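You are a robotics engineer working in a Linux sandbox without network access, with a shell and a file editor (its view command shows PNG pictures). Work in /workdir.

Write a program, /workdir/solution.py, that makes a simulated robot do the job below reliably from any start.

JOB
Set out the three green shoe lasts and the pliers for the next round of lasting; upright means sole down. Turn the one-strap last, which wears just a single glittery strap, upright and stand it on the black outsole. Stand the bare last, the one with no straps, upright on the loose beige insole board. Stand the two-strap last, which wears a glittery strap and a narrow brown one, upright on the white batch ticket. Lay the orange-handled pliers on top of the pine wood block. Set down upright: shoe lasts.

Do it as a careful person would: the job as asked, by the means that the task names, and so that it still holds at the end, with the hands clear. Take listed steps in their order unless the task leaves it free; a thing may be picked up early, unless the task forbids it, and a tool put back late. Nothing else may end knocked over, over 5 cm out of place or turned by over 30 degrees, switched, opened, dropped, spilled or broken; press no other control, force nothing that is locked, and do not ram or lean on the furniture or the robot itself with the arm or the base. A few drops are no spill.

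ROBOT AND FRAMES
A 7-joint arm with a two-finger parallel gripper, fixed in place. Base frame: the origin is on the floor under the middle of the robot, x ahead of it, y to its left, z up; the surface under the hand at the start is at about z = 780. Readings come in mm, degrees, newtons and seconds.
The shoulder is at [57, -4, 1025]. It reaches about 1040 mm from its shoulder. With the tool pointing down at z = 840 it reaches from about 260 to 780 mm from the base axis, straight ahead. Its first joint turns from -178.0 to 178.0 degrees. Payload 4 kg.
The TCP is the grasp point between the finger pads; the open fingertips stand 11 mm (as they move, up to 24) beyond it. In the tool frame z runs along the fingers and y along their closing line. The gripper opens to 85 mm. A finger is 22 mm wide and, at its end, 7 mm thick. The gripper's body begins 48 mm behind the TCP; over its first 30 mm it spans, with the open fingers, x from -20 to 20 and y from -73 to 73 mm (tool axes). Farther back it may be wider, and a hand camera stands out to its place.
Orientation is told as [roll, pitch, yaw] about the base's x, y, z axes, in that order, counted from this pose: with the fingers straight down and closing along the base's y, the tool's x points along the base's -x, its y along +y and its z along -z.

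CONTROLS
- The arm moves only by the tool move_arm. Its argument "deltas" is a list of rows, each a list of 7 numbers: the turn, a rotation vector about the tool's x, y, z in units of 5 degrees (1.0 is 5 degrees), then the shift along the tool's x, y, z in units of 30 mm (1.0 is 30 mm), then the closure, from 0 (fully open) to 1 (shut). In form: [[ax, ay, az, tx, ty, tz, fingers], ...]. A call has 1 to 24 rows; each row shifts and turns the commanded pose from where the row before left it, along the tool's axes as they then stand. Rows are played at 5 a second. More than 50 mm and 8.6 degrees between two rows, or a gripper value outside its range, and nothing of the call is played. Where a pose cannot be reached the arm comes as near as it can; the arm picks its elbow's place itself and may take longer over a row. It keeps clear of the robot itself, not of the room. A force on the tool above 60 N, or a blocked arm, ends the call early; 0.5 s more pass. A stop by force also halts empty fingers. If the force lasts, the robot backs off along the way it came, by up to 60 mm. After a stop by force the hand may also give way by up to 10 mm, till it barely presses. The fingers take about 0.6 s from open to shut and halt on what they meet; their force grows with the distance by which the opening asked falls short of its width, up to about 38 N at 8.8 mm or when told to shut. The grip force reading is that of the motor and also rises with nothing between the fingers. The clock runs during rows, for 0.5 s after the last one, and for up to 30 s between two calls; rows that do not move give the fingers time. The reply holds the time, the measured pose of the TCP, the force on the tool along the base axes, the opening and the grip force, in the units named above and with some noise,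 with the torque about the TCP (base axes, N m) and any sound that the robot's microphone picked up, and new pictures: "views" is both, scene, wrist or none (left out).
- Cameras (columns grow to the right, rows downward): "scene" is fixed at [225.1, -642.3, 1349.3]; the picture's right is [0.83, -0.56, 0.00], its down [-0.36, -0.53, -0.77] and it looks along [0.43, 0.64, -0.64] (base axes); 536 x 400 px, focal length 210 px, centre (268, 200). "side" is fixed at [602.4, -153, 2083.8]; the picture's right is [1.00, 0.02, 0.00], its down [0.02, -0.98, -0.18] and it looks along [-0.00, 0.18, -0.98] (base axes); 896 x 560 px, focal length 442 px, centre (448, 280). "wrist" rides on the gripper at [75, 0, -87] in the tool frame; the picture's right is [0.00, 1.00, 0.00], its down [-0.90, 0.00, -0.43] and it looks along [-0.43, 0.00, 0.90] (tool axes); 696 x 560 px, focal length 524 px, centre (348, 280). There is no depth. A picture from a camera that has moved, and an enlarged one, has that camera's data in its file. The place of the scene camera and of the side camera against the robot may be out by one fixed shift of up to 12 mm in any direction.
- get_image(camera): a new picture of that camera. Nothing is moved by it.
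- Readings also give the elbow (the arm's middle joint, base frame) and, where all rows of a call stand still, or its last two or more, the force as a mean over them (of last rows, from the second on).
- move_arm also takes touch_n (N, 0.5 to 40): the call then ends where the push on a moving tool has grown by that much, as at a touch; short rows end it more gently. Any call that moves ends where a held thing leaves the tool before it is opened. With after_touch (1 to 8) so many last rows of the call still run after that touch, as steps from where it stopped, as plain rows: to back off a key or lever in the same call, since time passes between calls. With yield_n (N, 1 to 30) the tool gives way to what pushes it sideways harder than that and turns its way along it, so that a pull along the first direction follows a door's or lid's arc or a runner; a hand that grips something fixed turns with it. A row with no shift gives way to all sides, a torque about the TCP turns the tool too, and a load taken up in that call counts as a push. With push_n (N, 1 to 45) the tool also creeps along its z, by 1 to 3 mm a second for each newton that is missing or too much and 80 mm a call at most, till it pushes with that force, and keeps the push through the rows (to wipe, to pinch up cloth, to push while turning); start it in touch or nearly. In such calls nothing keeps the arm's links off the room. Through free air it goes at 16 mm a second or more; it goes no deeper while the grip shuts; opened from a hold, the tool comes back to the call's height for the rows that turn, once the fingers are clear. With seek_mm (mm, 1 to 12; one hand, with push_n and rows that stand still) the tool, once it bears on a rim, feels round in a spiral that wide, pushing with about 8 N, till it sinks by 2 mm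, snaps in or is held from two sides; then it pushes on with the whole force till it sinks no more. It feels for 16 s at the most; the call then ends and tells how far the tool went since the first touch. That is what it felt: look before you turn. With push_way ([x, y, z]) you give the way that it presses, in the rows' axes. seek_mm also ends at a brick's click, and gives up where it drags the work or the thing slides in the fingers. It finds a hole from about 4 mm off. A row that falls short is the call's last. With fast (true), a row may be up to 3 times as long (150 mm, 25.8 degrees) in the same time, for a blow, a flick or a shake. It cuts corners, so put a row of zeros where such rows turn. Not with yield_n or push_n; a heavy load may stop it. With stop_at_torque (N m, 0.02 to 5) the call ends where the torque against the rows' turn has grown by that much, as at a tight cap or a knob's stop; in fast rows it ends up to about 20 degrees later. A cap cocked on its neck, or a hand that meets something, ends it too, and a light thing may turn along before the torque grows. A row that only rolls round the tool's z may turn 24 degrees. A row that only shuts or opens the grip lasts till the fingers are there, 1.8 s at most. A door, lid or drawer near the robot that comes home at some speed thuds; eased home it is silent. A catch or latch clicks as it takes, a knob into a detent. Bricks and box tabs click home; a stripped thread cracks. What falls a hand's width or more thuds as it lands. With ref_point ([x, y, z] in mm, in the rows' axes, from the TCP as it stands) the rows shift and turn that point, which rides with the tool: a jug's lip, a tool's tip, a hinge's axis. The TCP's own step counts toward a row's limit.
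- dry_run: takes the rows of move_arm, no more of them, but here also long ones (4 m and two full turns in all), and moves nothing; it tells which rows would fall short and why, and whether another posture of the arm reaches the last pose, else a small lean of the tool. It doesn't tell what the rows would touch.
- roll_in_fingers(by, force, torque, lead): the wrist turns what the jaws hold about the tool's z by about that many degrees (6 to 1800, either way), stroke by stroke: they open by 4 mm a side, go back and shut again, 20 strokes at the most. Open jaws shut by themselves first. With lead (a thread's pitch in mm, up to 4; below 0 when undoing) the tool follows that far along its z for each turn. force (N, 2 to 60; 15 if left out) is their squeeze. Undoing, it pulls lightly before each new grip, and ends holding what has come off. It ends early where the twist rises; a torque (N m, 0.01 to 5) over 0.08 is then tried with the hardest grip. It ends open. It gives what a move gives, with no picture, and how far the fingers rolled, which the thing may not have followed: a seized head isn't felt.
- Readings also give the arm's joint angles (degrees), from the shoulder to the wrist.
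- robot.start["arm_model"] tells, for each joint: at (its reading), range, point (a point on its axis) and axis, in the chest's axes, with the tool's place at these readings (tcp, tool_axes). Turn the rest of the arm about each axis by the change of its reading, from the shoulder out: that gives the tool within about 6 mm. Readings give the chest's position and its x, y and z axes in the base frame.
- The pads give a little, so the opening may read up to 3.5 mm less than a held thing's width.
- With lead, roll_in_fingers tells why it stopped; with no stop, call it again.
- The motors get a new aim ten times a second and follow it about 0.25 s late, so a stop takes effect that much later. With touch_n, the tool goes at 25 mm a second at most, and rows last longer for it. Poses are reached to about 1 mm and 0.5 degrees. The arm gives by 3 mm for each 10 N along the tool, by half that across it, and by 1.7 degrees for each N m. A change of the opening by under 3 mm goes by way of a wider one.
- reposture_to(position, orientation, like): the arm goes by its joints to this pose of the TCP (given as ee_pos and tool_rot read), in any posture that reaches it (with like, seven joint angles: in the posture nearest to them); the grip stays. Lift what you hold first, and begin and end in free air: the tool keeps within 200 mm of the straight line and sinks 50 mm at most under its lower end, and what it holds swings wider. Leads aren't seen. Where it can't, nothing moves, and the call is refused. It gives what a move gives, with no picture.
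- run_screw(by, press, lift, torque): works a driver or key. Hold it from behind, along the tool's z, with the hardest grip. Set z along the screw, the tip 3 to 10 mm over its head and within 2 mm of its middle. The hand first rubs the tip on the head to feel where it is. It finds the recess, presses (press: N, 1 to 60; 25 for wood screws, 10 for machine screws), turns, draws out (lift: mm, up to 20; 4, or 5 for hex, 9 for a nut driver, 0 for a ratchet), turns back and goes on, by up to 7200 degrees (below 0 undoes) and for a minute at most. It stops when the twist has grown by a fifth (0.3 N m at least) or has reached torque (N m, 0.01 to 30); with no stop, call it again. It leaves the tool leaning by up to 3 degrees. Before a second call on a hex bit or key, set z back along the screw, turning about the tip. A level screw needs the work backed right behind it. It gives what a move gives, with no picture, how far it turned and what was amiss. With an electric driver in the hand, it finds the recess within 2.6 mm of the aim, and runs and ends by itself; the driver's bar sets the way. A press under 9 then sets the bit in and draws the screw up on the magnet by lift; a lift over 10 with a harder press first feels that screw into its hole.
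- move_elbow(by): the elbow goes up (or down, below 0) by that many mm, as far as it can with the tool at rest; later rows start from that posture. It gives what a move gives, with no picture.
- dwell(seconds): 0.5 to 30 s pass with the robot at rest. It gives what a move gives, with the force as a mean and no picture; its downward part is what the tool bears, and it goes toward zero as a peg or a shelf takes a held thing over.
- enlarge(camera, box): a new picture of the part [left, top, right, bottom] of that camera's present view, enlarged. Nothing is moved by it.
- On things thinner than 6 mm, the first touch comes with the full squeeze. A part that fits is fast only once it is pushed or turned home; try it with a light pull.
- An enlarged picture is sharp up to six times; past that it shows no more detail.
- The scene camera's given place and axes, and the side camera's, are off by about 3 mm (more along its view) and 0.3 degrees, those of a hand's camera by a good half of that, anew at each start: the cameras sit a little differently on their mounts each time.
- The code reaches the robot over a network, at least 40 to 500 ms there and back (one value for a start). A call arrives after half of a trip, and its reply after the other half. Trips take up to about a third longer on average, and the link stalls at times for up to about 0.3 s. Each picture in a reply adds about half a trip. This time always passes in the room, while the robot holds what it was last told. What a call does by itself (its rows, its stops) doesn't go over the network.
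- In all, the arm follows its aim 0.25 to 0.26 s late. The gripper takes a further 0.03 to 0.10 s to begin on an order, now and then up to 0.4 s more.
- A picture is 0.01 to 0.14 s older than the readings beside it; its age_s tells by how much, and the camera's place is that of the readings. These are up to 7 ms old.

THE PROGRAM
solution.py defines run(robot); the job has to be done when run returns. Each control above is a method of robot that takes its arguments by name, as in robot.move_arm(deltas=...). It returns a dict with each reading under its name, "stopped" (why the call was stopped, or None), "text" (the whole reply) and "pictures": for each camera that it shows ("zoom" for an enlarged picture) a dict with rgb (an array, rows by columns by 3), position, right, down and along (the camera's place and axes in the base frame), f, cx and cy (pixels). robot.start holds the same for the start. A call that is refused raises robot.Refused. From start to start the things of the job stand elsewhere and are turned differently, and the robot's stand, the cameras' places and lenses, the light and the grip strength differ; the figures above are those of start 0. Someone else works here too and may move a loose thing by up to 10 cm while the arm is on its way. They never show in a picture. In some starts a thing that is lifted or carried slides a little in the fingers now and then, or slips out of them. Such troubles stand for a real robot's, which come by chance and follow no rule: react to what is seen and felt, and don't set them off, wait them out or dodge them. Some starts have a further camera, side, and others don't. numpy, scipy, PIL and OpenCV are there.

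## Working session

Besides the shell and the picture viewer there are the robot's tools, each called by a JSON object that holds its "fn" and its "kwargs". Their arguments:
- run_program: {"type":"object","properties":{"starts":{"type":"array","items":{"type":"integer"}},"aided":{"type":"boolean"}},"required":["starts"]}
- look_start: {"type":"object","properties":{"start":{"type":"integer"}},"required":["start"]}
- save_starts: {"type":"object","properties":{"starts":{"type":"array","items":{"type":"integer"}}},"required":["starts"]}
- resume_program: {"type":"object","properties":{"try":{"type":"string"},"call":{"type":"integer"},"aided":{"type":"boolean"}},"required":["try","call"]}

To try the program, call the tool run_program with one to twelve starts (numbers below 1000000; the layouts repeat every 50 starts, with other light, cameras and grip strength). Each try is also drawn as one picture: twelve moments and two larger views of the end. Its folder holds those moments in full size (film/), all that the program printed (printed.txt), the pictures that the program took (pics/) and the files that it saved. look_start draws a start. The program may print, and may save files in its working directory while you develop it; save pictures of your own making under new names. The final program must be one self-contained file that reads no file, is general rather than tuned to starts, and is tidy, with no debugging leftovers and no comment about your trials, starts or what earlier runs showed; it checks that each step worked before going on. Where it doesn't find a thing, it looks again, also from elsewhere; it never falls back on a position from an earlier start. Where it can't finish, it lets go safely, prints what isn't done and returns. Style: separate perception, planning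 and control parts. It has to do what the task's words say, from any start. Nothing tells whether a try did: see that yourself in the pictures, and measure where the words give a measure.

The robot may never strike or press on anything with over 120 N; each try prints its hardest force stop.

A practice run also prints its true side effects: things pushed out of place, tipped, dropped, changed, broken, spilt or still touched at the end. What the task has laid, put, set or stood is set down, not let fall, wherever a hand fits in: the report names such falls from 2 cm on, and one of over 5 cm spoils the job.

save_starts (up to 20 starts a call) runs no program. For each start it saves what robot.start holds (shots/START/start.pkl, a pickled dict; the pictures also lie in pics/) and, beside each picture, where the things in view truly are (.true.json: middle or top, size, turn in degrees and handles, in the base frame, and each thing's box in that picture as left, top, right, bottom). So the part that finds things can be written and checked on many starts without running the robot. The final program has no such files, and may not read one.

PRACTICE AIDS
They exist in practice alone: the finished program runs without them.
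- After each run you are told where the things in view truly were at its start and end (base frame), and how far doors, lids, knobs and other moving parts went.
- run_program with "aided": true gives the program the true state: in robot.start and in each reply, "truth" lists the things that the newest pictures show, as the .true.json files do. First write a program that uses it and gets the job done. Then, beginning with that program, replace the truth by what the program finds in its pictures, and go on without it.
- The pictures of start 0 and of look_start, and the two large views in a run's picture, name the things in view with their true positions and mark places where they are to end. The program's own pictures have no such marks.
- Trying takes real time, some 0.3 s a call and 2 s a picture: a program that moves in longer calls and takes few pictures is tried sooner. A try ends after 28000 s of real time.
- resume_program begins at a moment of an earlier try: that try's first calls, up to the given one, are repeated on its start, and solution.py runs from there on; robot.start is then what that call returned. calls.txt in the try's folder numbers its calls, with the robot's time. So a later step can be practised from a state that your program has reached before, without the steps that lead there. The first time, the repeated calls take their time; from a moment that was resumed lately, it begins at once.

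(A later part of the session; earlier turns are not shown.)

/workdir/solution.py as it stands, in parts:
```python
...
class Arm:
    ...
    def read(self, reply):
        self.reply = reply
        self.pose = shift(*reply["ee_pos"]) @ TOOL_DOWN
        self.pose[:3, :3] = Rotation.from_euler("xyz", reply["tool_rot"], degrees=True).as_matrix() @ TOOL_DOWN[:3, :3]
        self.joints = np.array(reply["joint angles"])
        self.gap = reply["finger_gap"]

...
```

{"fn": "run_program", "kwargs": {"starts": [40,41,42,43,44,45,46,47,48,49]}}

```text
start 40: the program ran to its end; ended at 389 s after 136 calls; force stops 0; side effects: none; picture: runs/054_start40/film.png
truly, at the start (base frame, mm): one-strap shoe last middle [590.0, 600.0, 812.0], turned -116.0 degrees; right outsole middle [282.0, 309.0, 782.0], turned 147.0 degrees; left-foot bare last middle [253.0, 835.0, 830.0], turned 28.0 degrees; left insole board middle [68.0, 563.0, 804.0], turned -171.0 degrees; two-strap shoe last middle [401.0, 650.0, 832.0], turned 42.0 degrees; batch ticket middle [389.0, 403.0, 781.0], turned 53.0 degrees; lasting pliers middle [459.0, 131.0, 787.0], turned 121.0 degrees; pine test block middle [841.0, 288.0, 797.0], turned 87.0 degrees; pliers handle middle [449.0, 121.0, 786.0], turned to 1.5 degrees (shut 0.0, open 32.0)
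truly, at the end (base frame, mm): one-strap shoe last middle [282.0, 307.0, 836.0], turned 147.0 degrees; right outsole middle [282.0, 309.0, 782.0], turned 147.0 degrees; left-foot bare last middle [65.0, 562.0, 835.0], turned -172.0 degrees; left insole board middle [66.0, 563.0, 804.0], turned -171.0 degrees; two-strap shoe last middle [384.0, 402.0, 833.0], turned -173.0 degrees; batch ticket middle [380.0, 401.0, 781.0], turned 52.0 degrees; lasting pliers middle [829.0, 280.0, 822.0], turned -138.0 degrees; pine test block middle [841.0, 288.0, 797.0], turned 87.0 degrees; pliers handle middle [840.0, 272.0, 821.0], turned to -0.0 degrees (shut 0.0, open 32.0); air stapler middle [717.0, 1.0, 801.0], turned 144.0 degrees; safety foot middle [806.0, 60.0, 796.0], slid to -0.0 (shut 0.0, open 5.0); stapler trigger middle [738.0, 20.0, 800.0], turned to -0.0 degrees (shut 0.0, open 24.0); magazine cover middle [758.0, -58.0, 799.0], slid to 0.0 (shut 0.0, open 105.0); staple carton middle [795.0, -80.0, 791.0], turned -102.0 degrees; air coupler middle [651.0, -96.0, 800.0], turned 144.0 degrees
truly, parts that move: pliers handle turns from 0 (shut) to 32 (open) degrees: 1.5 at the start, -0 to 1.5 on the way, -0 at the end; stapler trigger turns from 0 (shut) to 24 (open) degrees: -0 at the start, -0 to -0 on the way, -0 at the end; safety foot slides from 0 (shut) to 5 (open) mm: -0 at the start, -0 to -0 on the way, -0 at the end; magazine cover slides from 0 (shut) to 105 (open) mm: 0 at the start, 0 to 0 on the way, 0 at the end; staple carton flap turns from 0 (shut) to 88 (open) degrees: 86 at the start, 86 to 86 on the way, 86 at the end; stand pin turns from 0 (shut) to 360 (open) degrees: 0 at the start, 0 to 0 on the way, 0 at the end
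Done: the three lasts and the pliers are set out.

start 41: the program ran to its end; ended at 439 s after 150 calls; force stops 0; side effects: none; picture: runs/054_start41/film.png
truly, at the start (base frame, mm): one-strap shoe last middle [842.0, 7.0, 812.0], turned -161.0 degrees; right outsole middle [443.0, 210.0, 782.0], turned -135.0 degrees; left-foot bare last middle [764.0, 312.0, 830.0], turned -1.0 degrees; left insole board middle [526.0, 570.0, 804.0], turned -54.0 degrees; two-strap shoe last middle [743.0, 176.0, 832.0], turned -3.0 degrees; batch ticket middle [534.0, -26.0, 781.0], turned 54.0 degrees; lasting pliers middle [516.0, -267.0, 787.0], turned -136.0 degrees; pine test block middle [823.0, -368.0, 797.0], turned 105.0 degrees
truly, at the end (base frame, mm): one-strap shoe last middle [445.0, 210.0, 836.0], turned -134.0 degrees; right outsole middle [443.0, 210.0, 782.0], turned -135.0 degrees; left-foot bare last middle [526.0, 567.0, 835.0], turned -55.0 degrees; left insole board middle [525.0, 569.0, 804.0], turned -55.0 degrees; two-strap shoe last middle [527.0, -37.0, 833.0], turned -126.0 degrees; batch ticket middle [532.0, -27.0, 781.0], turned 54.0 degrees; lasting pliers middle [816.0, -358.0, 822.0], turned 121.0 degrees; pine test block middle [823.0, -368.0, 797.0], turned 105.0 degrees; pliers handle middle [806.0, -367.0, 821.0], turned to 0.1 degrees (shut 0.0, open 32.0); air stapler middle [507.0, -506.0, 801.0], turned 99.0 degrees; safety foot middle [612.0, -528.0, 796.0], slid to -0.0 (shut 0.0, open 5.0); stapler trigger middle [536.0, -507.0, 800.0], turned to -0.0 degrees (shut 0.0, open 24.0); magazine cover middle [495.0, -577.0, 799.0], slid to 0.0 (shut 0.0, open 105.0)
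truly, parts that move: pliers handle turns from 0 (shut) to 32 (open) degrees: 1.5 at the start, -0 to 1.5 on the way, 0.1 at the end; stapler trigger turns from 0 (shut) to 24 (open) degrees: -0 at the start, -0 to -0 on the way, -0 at the end; safety foot slides from 0 (shut) to 5 (open) mm: -0 at the start, -0 to -0 on the way, -0 at the end; magazine cover slides from 0 (shut) to 105 (open) mm: 0 at the start, 0 to 0 on the way, 0 at the end; staple carton flap turns from 0 (shut) to 88 (open) degrees: 86 at the start, 86 to 86 on the way, 86 at the end
Done: the three lasts and the pliers are set out.

start 42: the program ran to its end; ended at 397 s after 129 calls; force stops 0; side effects: none; picture: runs/054_start42/film.png
truly, at the start (base frame, mm): one-strap shoe last middle [842.0, 7.0, 812.0], turned -161.0 degrees; right outsole middle [469.0, 206.0, 782.0], turned -16.0 degrees; left-foot bare last middle [480.0, 515.0, 830.0], turned 152.0 degrees; left insole board middle [740.0, 548.0, 804.0], turned 44.0 degrees; two-strap shoe last middle [841.0, 188.0, 832.0], turned 1.0 degrees; batch ticket middle [551.0, -62.0, 781.0], turned 27.0 degrees; lasting pliers middle [496.0, -219.0, 787.0], turned 141.0 degrees; pine test block middle [862.0, -211.0, 797.0], turned 125.0 degrees; pliers handle middle [490.0, -232.0, 786.0], turned to 1.5 degrees (shut 0.0, open 32.0); air stapler middle [507.0, -506.0, 801.0], turned 99.0 degrees; air coupler middle [392.0, -529.0, 800.0], turned 99.0 degrees; stapler trigger middle [536.0, -507.0, 800.0], turned to -0.0 degrees (shut 0.0, open 24.0)
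truly, at the end (base frame, mm): one-strap shoe last middle [469.0, 207.0, 836.0], turned -15.0 degrees; right outsole middle [469.0, 206.0, 782.0], turned -16.0 degrees; left-foot bare last middle [742.0, 546.0, 834.0], turned 44.0 degrees; left insole board middle [741.0, 548.0, 804.0], turned 44.0 degrees; two-strap shoe last middle [562.0, -58.0, 833.0], turned 26.0 degrees; batch ticket middle [556.0, -59.0, 781.0], turned 26.0 degrees; lasting pliers middle [858.0, -201.0, 822.0], turned 126.0 degrees; pine test block middle [862.0, -211.0, 797.0], turned 125.0 degrees; pliers handle middle [849.0, -211.0, 821.0], turned to 0.0 degrees (shut 0.0, open 32.0); medium heel band middle [1030.0, -187.0, 804.0]
truly, parts that move: pliers handle turns from 0 (shut) to 32 (open) degrees: 1.5 at the start, -0 to 1.5 on the way, 0 at the end; stapler trigger turns from 0 (shut) to 24 (open) degrees: -0 at the start, -0 to -0 on the way, -0 at the end; magazine cover slides from 0 (shut) to 105 (open) mm: 0 at the start, 0 to 0 on the way, 0 at the end; stand pin turns from 0 (shut) to 360 (open) degrees: 0 at the start, 0 to 0 on the way, 0 at the end
Done: the three lasts and the pliers are set out.

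start 43: the program ran to its end; ended at 403 s after 130 calls; force stops 0; side effects: none; picture: runs/054_start43/film.png
truly, at the start (base frame, mm): one-strap shoe last middle [660.0, 459.0, 812.0], turned -116.0 degrees; right outsole middle [338.0, 152.0, 782.0], turned -45.0 degrees; left-foot bare last middle [168.0, 765.0, 830.0], turned 149.0 degrees; left insole board middle [129.0, 484.0, 804.0], turned -2.0 degrees; two-strap shoe last middle [471.0, 509.0, 832.0], turned 42.0 degrees; batch ticket middle [379.0, 273.0, 781.0], turned -53.0 degrees; lasting pliers middle [599.0, -49.0, 787.0], turned -153.0 degrees; pine test block middle [858.0, 317.0, 797.0], turned -54.0 degrees; pliers handle middle [609.0, -61.0, 786.0], turned to 1.5 degrees (shut 0.0, open 32.0)
truly, at the end (base frame, mm): one-strap shoe last middle [339.0, 153.0, 836.0], turned -45.0 degrees; right outsole middle [338.0, 152.0, 782.0], turned -45.0 degrees; left-foot bare last middle [128.0, 483.0, 834.0], turned -3.0 degrees; left insole board middle [129.0, 484.0, 804.0], turned -2.0 degrees; two-strap shoe last middle [383.0, 268.0, 833.0], turned -54.0 degrees; batch ticket middle [380.0, 274.0, 781.0], turned -53.0 degrees; lasting pliers middle [846.0, 319.0, 822.0], turned 171.0 degrees; pine test block middle [858.0, 317.0, 797.0], turned -54.0 degrees; pliers handle middle [848.0, 306.0, 821.0], turned to 0.0 degrees (shut 0.0, open 32.0); medium heel band middle [931.0, 455.0, 804.0]
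truly, parts that move: pliers handle turns from 0 (shut) to 32 (open) degrees: 1.5 at the start, -0 to 1.5 on the way, 0 at the end; magazine cover slides from 0 (shut) to 105 (open) mm: 0 at the start, 0 to 0 on the way, 0 at the end; staple carton flap turns from 0 (shut) to 88 (open) degrees: 86 at the start, 86 to 86 on the way, 86 at the end; stand pin turns from 0 (shut) to 360 (open) degrees: 0 at the start, 0 to 0 on the way, 0 at the end
Done: the three lasts and the pliers are set out.

start 44: the program ran to its end; ended at 348 s after 129 calls; force stops 0; side effects: none; picture: runs/054_start44/film.png
truly, at the start (base frame, mm): one-strap shoe last middle [766.0, 353.0, 812.0], turned -116.0 degrees; right outsole middle [436.0, 102.0, 782.0], turned 135.0 degrees; left-foot bare last middle [416.0, 646.0, 830.0], turned 121.0 degrees; left insole board middle [271.0, 367.0, 804.0], turned -12.0 degrees; two-strap shoe last middle [596.0, 422.0, 832.0], turned 51.0 degrees; batch ticket middle [620.0, 137.0, 781.0], turned -45.0 degrees; lasting pliers middle [641.0, -141.0, 787.0], turned -61.0 degrees; pine test block middle [861.0, 84.0, 797.0], turned -159.0 degrees; pliers handle middle [652.0, -131.0, 786.0], turned to 1.5 degrees (shut 0.0, open 32.0)
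truly, at the end (base frame, mm): one-strap shoe last middle [433.0, 103.0, 836.0], turned 136.0 degrees; right outsole middle [436.0, 102.0, 782.0], turned 135.0 degrees; left-foot bare last middle [265.0, 367.0, 834.0], turned -13.0 degrees; left insole board middle [271.0, 368.0, 804.0], turned -12.0 degrees; two-strap shoe last middle [614.0, 146.0, 833.0], turned 135.0 degrees; batch ticket middle [619.0, 137.0, 781.0], turned -45.0 degrees; lasting pliers middle [849.0, 84.0, 822.0], turned -158.0 degrees; pine test block middle [861.0, 84.0, 797.0], turned -159.0 degrees; pliers handle middle [857.0, 73.0, 821.0], turned to 0.0 degrees (shut 0.0, open 32.0); air stapler middle [894.0, -247.0, 801.0], turned 144.0 degrees; stapler trigger middle [915.0, -227.0, 800.0], turned to -0.0 degrees (shut 0.0, open 24.0)
truly, parts that move: pliers handle turns from 0 (shut) to 32 (open) degrees: 1.5 at the start, -0 to 1.5 on the way, 0 at the end; stapler trigger turns from 0 (shut) to 24 (open) degrees: -0 at the start, -0 to -0 on the way, -0 at the end; magazine cover slides from 0 (shut) to 105 (open) mm: 0 at the start, 0 to 0 on the way, 0 at the end; safety foot slides from 0 (shut) to 5 (open) mm: -0 at the start, -0 to -0 on the way, -0 at the end; staple carton flap turns from 0 (shut) to 88 (open) degrees: 86 at the start, 86 to 86 on the way, 86 at the end; stand pin turns from 0 (shut) to 360 (open) degrees: 0 at the start, 0 to 0 on the way, 0 at the end
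Done: the three lasts and the pliers are set out.

start 45: the program ran to its end; ended at 427 s after 142 calls; force stops 0; side effects: none; picture: runs/054_start45/film.png
truly, at the start (base frame, mm): one-strap shoe last middle [742.0, -293.0, 812.0], turned -161.0 degrees; right outsole middle [320.0, -170.0, 782.0], turned 66.0 degrees; left-foot bare last middle [721.0, 6.0, 830.0], turned -5.0 degrees; left insole board middle [564.0, 260.0, 804.0], turned 77.0 degrees; two-strap shoe last middle [780.0, -107.0, 832.0], turned 0.0 degrees; batch ticket middle [485.0, -341.0, 781.0], turned -90.0 degrees; lasting pliers middle [348.0, -411.0, 787.0], turned 42.0 degrees; pine test block middle [653.0, -480.0, 797.0], turned 143.0 degrees
truly, at the end (base frame, mm): one-strap shoe last middle [319.0, -169.0, 836.0], turned 66.0 degrees; right outsole middle [320.0, -170.0, 782.0], turned 66.0 degrees; left-foot bare last middle [564.0, 262.0, 835.0], turned 77.0 degrees; left insole board middle [564.0, 260.0, 804.0], turned 77.0 degrees; two-strap shoe last middle [486.0, -332.0, 833.0], turned 90.0 degrees; batch ticket middle [485.0, -341.0, 781.0], turned -90.0 degrees; lasting pliers middle [647.0, -474.0, 822.0], turned 144.0 degrees; pine test block middle [653.0, -480.0, 797.0], turned 143.0 degrees; pliers handle middle [642.0, -486.0, 821.0], turned to 0.0 degrees (shut 0.0, open 32.0)
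truly, parts that move: pliers handle turns from 0 (shut) to 32 (open) degrees: 1.5 at the start, -0 to 1.5 on the way, 0 at the end; safety foot slides from 0 (shut) to 5 (open) mm: -0 at the start, -0 to -0 on the way, -0 at the end; stapler trigger turns from 0 (shut) to 24 (open) degrees: -0 at the start, -0 to -0 on the way, -0 at the end; stand pin turns from 0 (shut) to 360 (open) degrees: 0 at the start, 0 to 0 on the way, 0 at the end
Done: the three lasts and the pliers are set out.

start 46: the program ran to its end; ended at 455 s after 134 calls; force stops 0; side effects: none; picture: runs/054_start46/film.png
truly, at the start (base frame, mm): one-strap shoe last middle [660.0, 459.0, 812.0], turned -116.0 degrees; right outsole middle [338.0, 152.0, 782.0], turned -45.0 degrees; left-foot bare last middle [478.0, 810.0, 830.0], turned 23.0 degrees; left insole board middle [182.0, 761.0, 804.0], turned 115.0 degrees; two-strap shoe last middle [180.0, 472.0, 832.0], turned 124.0 degrees; batch ticket middle [479.0, 208.0, 781.0], turned 100.0 degrees; lasting pliers middle [555.0, 20.0, 787.0], turned 137.0 degrees; pine test block middle [916.0, 100.0, 797.0], turned 4.0 degrees; pliers handle middle [548.0, 7.0, 786.0], turned to 1.5 degrees (shut 0.0, open 32.0); air coupler middle [722.0, -238.0, 800.0], turned 144.0 degrees; air stapler middle [787.0, -141.0, 801.0], turned 144.0 degrees; stapler trigger middle [809.0, -121.0, 800.0], turned to -0.0 degrees (shut 0.0, open 24.0)
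truly, at the end (base frame, mm): one-strap shoe last middle [339.0, 150.0, 836.0], turned -45.0 degrees; right outsole middle [338.0, 152.0, 782.0], turned -45.0 degrees; left-foot bare last middle [182.0, 759.0, 834.0], turned 114.0 degrees; left insole board middle [181.0, 762.0, 804.0], turned 114.0 degrees; two-strap shoe last middle [478.0, 210.0, 833.0], turned 145.0 degrees; batch ticket middle [479.0, 210.0, 781.0], turned 100.0 degrees; lasting pliers middle [905.0, 100.0, 822.0], turned -176.0 degrees; pine test block middle [916.0, 100.0, 797.0], turned 4.0 degrees; pliers handle middle [910.0, 88.0, 821.0], turned to -0.0 degrees (shut 0.0, open 32.0); air stapler middle [787.0, -141.0, 801.0], turned 144.0 degrees; stapler trigger middle [809.0, -121.0, 800.0], turned to -0.0 degrees (shut 0.0, open 24.0); safety foot middle [877.0, -81.0, 796.0], slid to -0.0 (shut 0.0, open 5.0); magazine cover middle [829.0, -199.0, 799.0], slid to 0.0 (shut 0.0, open 105.0); air coupler middle [722.0, -238.0, 800.0], turned 144.0 degrees; staple carton middle [865.0, -222.0, 791.0], turned -102.0 degrees
truly, parts that move: pliers handle turns from 0 (shut) to 32 (open) degrees: 1.5 at the start, -0 to 1.5 on the way, -0 at the end; stapler trigger turns from 0 (shut) to 24 (open) degrees: -0 at the start, -0 to -0 on the way, -0 at the end; safety foot slides from 0 (shut) to 5 (open) mm: -0 at the start, -0 to -0 on the way, -0 at the end; magazine cover slides from 0 (shut) to 105 (open) mm: 0 at the start, 0 to 0 on the way, 0 at the end; staple carton flap turns from 0 (shut) to 88 (open) degrees: 86 at the start, 86 to 86 on the way, 86 at the end; stand pin turns from 0 (shut) to 360 (open) degrees: 0 at the start, 0 to 0 on the way, 0 at the end
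Done: the three lasts and the pliers are set out.

start 47: the program ran to its end; ended at 574 s after 163 calls; force stops 0; side effects: none; picture: runs/054_start47/film.png
truly, at the start (base frame, mm): one-strap shoe last middle [767.0, 424.0, 812.0], turned -116.0 degrees; right outsole middle [493.0, 188.0, 782.0], turned -34.0 degrees; left-foot bare last middle [28.0, 643.0, 830.0], turned 158.0 degrees; left insole board middle [184.0, 420.0, 804.0], turned 98.0 degrees; two-strap shoe last middle [561.0, 700.0, 832.0], turned 112.0 degrees; batch ticket middle [620.0, 208.0, 781.0], turned -45.0 degrees; lasting pliers middle [646.0, 54.0, 787.0], turned -141.0 degrees; pine test block middle [1030.0, 23.0, 797.0], turned -164.0 degrees
truly, at the end (base frame, mm): one-strap shoe last middle [496.0, 188.0, 836.0], turned -35.0 degrees; right outsole middle [493.0, 188.0, 782.0], turned -34.0 degrees; left-foot bare last middle [184.0, 422.0, 835.0], turned 97.0 degrees; left insole board middle [184.0, 420.0, 804.0], turned 98.0 degrees; two-strap shoe last middle [613.0, 219.0, 834.0], turned 120.0 degrees; batch ticket middle [618.0, 208.0, 781.0], turned -45.0 degrees; lasting pliers middle [994.0, 6.0, 822.0], turned -168.0 degrees; pine test block middle [1030.0, 23.0, 797.0], turned -164.0 degrees; air stapler middle [893.0, -176.0, 801.0], turned 144.0 degrees; pliers handle middle [1000.0, -6.0, 821.0], turned to 0.3 degrees (shut 0.0, open 32.0); stapler trigger middle [915.0, -156.0, 800.0], turned to -0.0 degrees (shut 0.0, open 24.0); safety foot middle [983.0, -117.0, 796.0], slid to -0.0 (shut 0.0, open 5.0); magazine cover middle [935.0, -235.0, 799.0], slid to 0.0 (shut 0.0, open 105.0); air coupler middle [828.0, -273.0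, 800.0], turned 144.0 degrees; staple carton middle [971.0, -257.0, 791.0], turned -102.0 degrees; staple carton flap middle [957.0, -323.0, 782.0], turned to 86.0 degrees (shut 0.0, open 88.0)
truly, parts that move: pliers handle turns from 0 (shut) to 32 (open) degrees: 1.5 at the start, -0 to 1.5 on the way, 0.3 at the end; power switch turns from 0 (shut) to 90 (open) degrees: 90 at the start, 90 to 90 on the way, 90 at the end; direction switch turns from 0 (shut) to 90 (open) degrees: 0 at the start, 0 to 0 on the way, 0 at the end; stapler trigger turns from 0 (shut) to 24 (open) degrees: -0 at the start, -0 to -0 on the way, -0 at the end; safety foot slides from 0 (shut) to 5 (open) mm: -0 at the start, -0 to -0 on the way, -0 at the end; magazine cover slides from 0 (shut) to 105 (open) mm: 0 at the start, 0 to 0 on the way, 0 at the end; staple carton flap turns from 0 (shut) to 88 (open) degrees: 86 at the start, 86 to 86 on the way, 86 at the end
Done: the three lasts and the pliers are set out.

start 48: the program ran to its end; ended at 360 s after 125 calls; force stops 0; side effects: none; picture: runs/054_start48/film.png
truly, at the start (base frame, mm): one-strap shoe last middle [766.0, 353.0, 812.0], turned -116.0 degrees; right outsole middle [444.0, 46.0, 782.0], turned -45.0 degrees; left-foot bare last middle [420.0, 545.0, 830.0], turned 105.0 degrees; left insole board middle [271.0, 727.0, 804.0], turned 36.0 degrees; two-strap shoe last middle [256.0, 338.0, 832.0], turned 103.0 degrees; batch ticket middle [462.0, 174.0, 781.0], turned -35.0 degrees; lasting pliers middle [729.0, -177.0, 787.0], turned -134.0 degrees; pine test block middle [858.0, 175.0, 797.0], turned -58.0 degrees
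truly, at the end (base frame, mm): one-strap shoe last middle [450.0, 46.0, 836.0], turned -46.0 degrees; right outsole middle [444.0, 46.0, 782.0], turned -45.0 degrees; left-foot bare last middle [272.0, 729.0, 835.0], turned 35.0 degrees; left insole board middle [271.0, 728.0, 804.0], turned 35.0 degrees; two-strap shoe last middle [472.0, 170.0, 833.0], turned -35.0 degrees; batch ticket middle [465.0, 174.0, 781.0], turned -36.0 degrees; lasting pliers middle [847.0, 182.0, 822.0], turned 168.0 degrees; pine test block middle [858.0, 175.0, 797.0], turned -58.0 degrees; pliers handle middle [848.0, 168.0, 821.0], turned to 0.0 degrees (shut 0.0, open 32.0)
truly, parts that move: pliers handle turns from 0 (shut) to 32 (open) degrees: 1.5 at the start, -0 to 1.5 on the way, 0 at the end; stapler trigger turns from 0 (shut) to 24 (open) degrees: -0 at the start, -0 to -0 on the way, -0 at the end; magazine cover slides from 0 (shut) to 105 (open) mm: 0 at the start, 0 to 0 on the way, 0 at the end; safety foot slides from 0 (shut) to 5 (open) mm: -0 at the start, -0 to -0 on the way, -0 at the end; staple carton flap turns from 0 (shut) to 88 (open) degrees: 86 at the start, 86 to 86 on the way, 86 at the end
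Done: the three lasts and the pliers are set out.

start 49: the program ran to its end; ended at 369 s after 127 calls; force stops 0; side effects: none; picture: runs/054_start49/film.png
truly, at the start (base frame, mm): one-strap shoe last middle [766.0, 353.0, 812.0], turned -116.0 degrees; right outsole middle [444.0, 46.0, 782.0], turned -45.0 degrees; left-foot bare last middle [445.0, 608.0, 830.0], turned 8.0 degrees; left insole board middle [258.0, 322.0, 804.0], turned -11.0 degrees; two-strap shoe last middle [540.0, 385.0, 832.0], turned 36.0 degrees; batch ticket middle [540.0, 144.0, 781.0], turned 59.0 degrees; lasting pliers middle [694.0, -35.0, 787.0], turned -74.0 degrees; pine test block middle [791.0, 104.0, 797.0], turned -115.0 degrees
truly, at the end (base frame, mm): one-strap shoe last middle [446.0, 42.0, 836.0], turned -48.0 degrees; right outsole middle [444.0, 46.0, 782.0], turned -45.0 degrees; left-foot bare last middle [258.0, 321.0, 834.0], turned -12.0 degrees; left insole board middle [258.0, 322.0, 804.0], turned -11.0 degrees; two-strap shoe last middle [539.0, 145.0, 833.0], turned 104.0 degrees; batch ticket middle [540.0, 145.0, 781.0], turned 59.0 degrees; lasting pliers middle [786.0, 96.0, 822.0], turned -115.0 degrees; pine test block middle [791.0, 104.0, 797.0], turned -115.0 degrees; pliers handle middle [800.0, 93.0, 821.0], turned to -0.0 degrees (shut 0.0, open 32.0)
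truly, parts that move: pliers handle turns from 0 (shut) to 32 (open) degrees: 1.5 at the start, -0 to 1.5 on the way, -0 at the end; stapler trigger turns from 0 (shut) to 24 (open) degrees: -0 at the start, -0 to -0 on the way, -0 at the end; safety foot slides from 0 (shut) to 5 (open) mm: -0 at the start, -0 to -0 on the way, -0 at the end; magazine cover slides from 0 (shut) to 105 (open) mm: 0 at the start, 0 to 0 on the way, 0 at the end
Done: the three lasts and the pliers are set out.
```

```bash
cd /workdir && cat > tmp/mont.py <<'EOF'
import cv2,sys,glob,numpy as np
ims=[]
for d in sorted(glob.glob('runs/%s_*'%sys.argv[1])):
    f=sorted(glob.glob(d+'/film/*')); im=cv2.imread(d+'/film.png')[600:,50:590]; cv2.putText(im,d[9:],(5,390),0,.8,(255,255,255),2); ims.append(im)
while len(ims)%4: ims.append(ims[0]*0)
cv2.imwrite('tmp/mont.png',np.vstack([np.hstack(ims[i:i+4]) for i in range(0,len(ims),4)]))
print(f)
EOF
./py tmp/mont.py 054; ls runs/054_start47/pics | tail -8; ls runs/054_start47/pics | wc -l
```

```text
['runs/054_start49/film/00_0s.png', 'runs/054_start49/film/01_22s.png', 'runs/054_start49/film/02_55s.png', 'runs/054_start49/film/03_102s.png', 'runs/054_start49/film/04_125s.png', 'runs/054_start49/film/05_145s.png', 'runs/054_start49/film/06_175s.png', 'runs/054_start49/film/07_203s.png', 'runs/054_start49/film/08_245s.png', 'runs/054_start49/film/09_292s.png', 'runs/054_start49/film/10_329s.png', 'runs/054_start49/film/11_369s.png']
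188_wrist.json
188_wrist.png
191_wrist.json
191_wrist.png
193_wrist.json
193_wrist.png
195_wrist.json
195_wrist.png
90
```

View /workdir/tmp/mont.png

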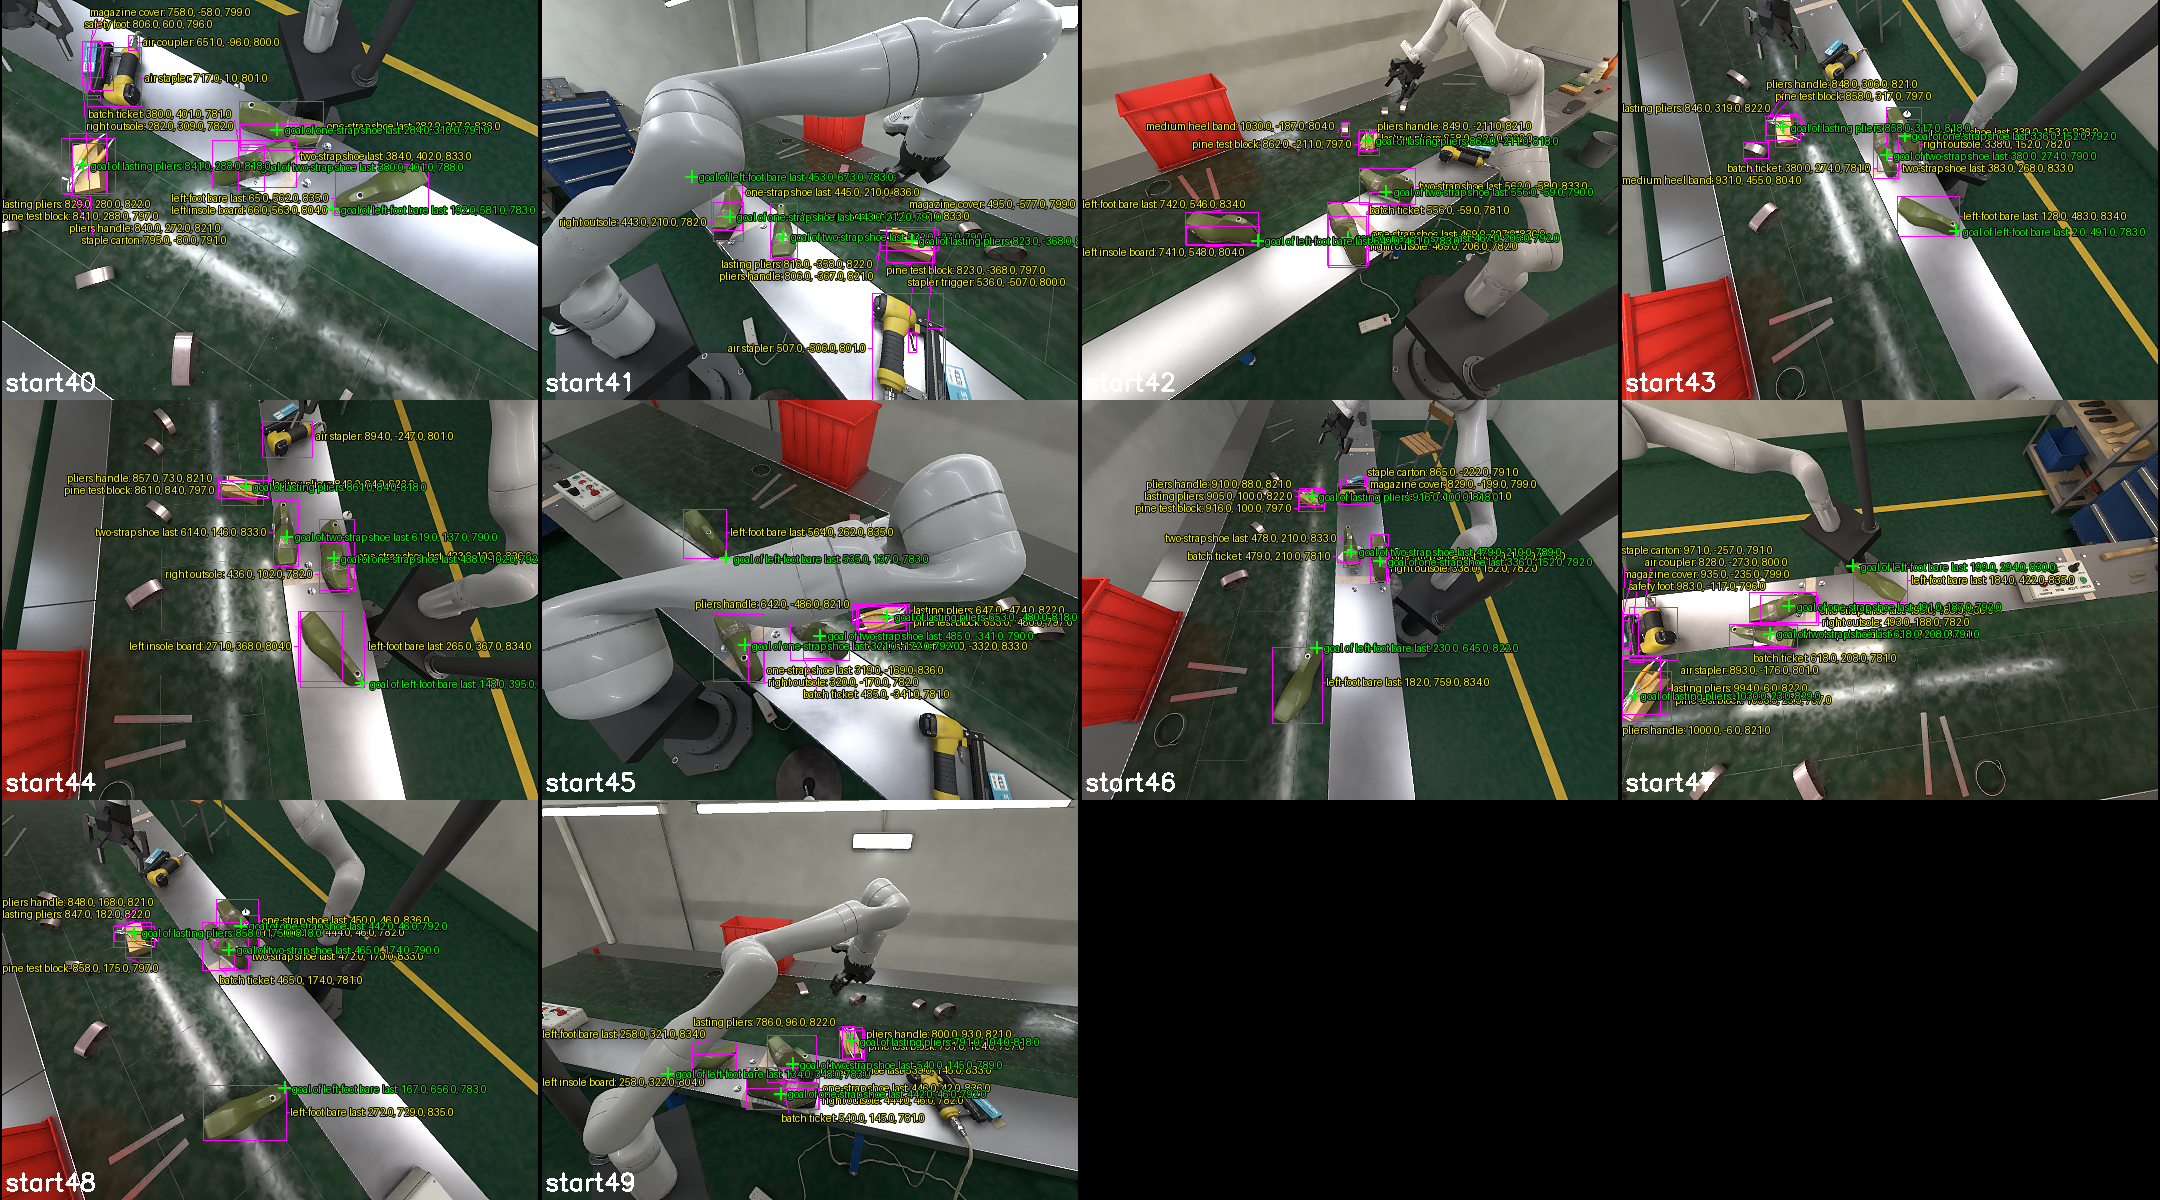

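```bash
cd /workdir && cat > tmp/unused.py <<'EOF'
import ast,re
s=open('solution.py').read(); t=ast.parse(s)
names=set()
for n in ast.walk(t):
    if isinstance(n,(ast.FunctionDef,ast.ClassDef)): names.add(n.name)
for n in t.body:
    if isinstance(n,ast.Assign):
        for x in ast.walk(n.targets[0]):
            if isinstance(x,ast.Name): names.add(x.id)
    if isinstance(n,(ast.Import,ast.ImportFrom)): names|={a.asname or a.name for a in n.names}
print([n for n in names if len(re.findall(r'\b%s\b'%n,s))<2])
for f in ast.walk(t):
    if isinstance(f,ast.FunctionDef):
        st={x.id for x in ast.walk(f) if isinstance(x,ast.Name) and isinstance(x.ctx,ast.Store)}|{a.arg for a in f.args.args}
        ld={x.id for x in ast.walk(f) if isinstance(x,ast.Name) and isinstance(x.ctx,ast.Load)}
        if st-ld-{'_','self'}: print(f.name,st-ld-{'_','self'})
print(re.findall(r'open\(|truth|pickle|print\(',s))
EOF
python tmp/unused.py; grep -n "def next_step" -A26 solution.py
```

```text
[]
['print(', 'print(']
845:    def next_step(self, shape, things, tried):
846-        """The move that takes a thing straight on; if that one is poor, a move that prepares a better one."""
847-        direct = self.direct(shape, things, tried)
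848-        if direct and direct.cost < POOR_PLAN:
849-            return direct
850-        limit = direct.cost - 4 if direct else np.inf
851-        return (self.stopover(shape, things, tried, min(limit, POOR_PLAN)) or self.clearing(shape, things, tried)
852-                or self.nudge(shape, things) or limit > POOR_PLAN and self.stopover(shape, things, tried, limit)
853-                or direct)
854-
855-    def direct(self, shape, things, tried, limit=np.inf):
856-        """The transfer of a standing thing to its target, or the roll of a lying one."""
857-        if is_upright(things[shape]):
858-            return self.transfer(shape, things, goals(shape, things), tried, limit)
859-        return self.roll(shape, things, limit)
860-
861-    def clearing(self, shape, things, tried):
862-        """A transfer that sets aside a last whose turn is yet to come, if it is what hinders a thing."""
863-        for other in (last for last in LASTS if last in without(things, shape)):
864-            waits = TARGETS[other] in things and not is_on_target(other, things, MOST_ASKEW)
865-            if waits and self.direct(shape, without(things, other), tried, POOR_PLAN - 4):
866-                return self.stopover(other, things, tried, POOR_PLAN, avoid=[shape])
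867-        return None
868-
869-    def station(self, tool, gap, room):
870-        """The cost of having the hand at a grip, and of its way in and out."""
871-        cost = shortfall(self.kinematics.reach(tool), 16, 4)
```

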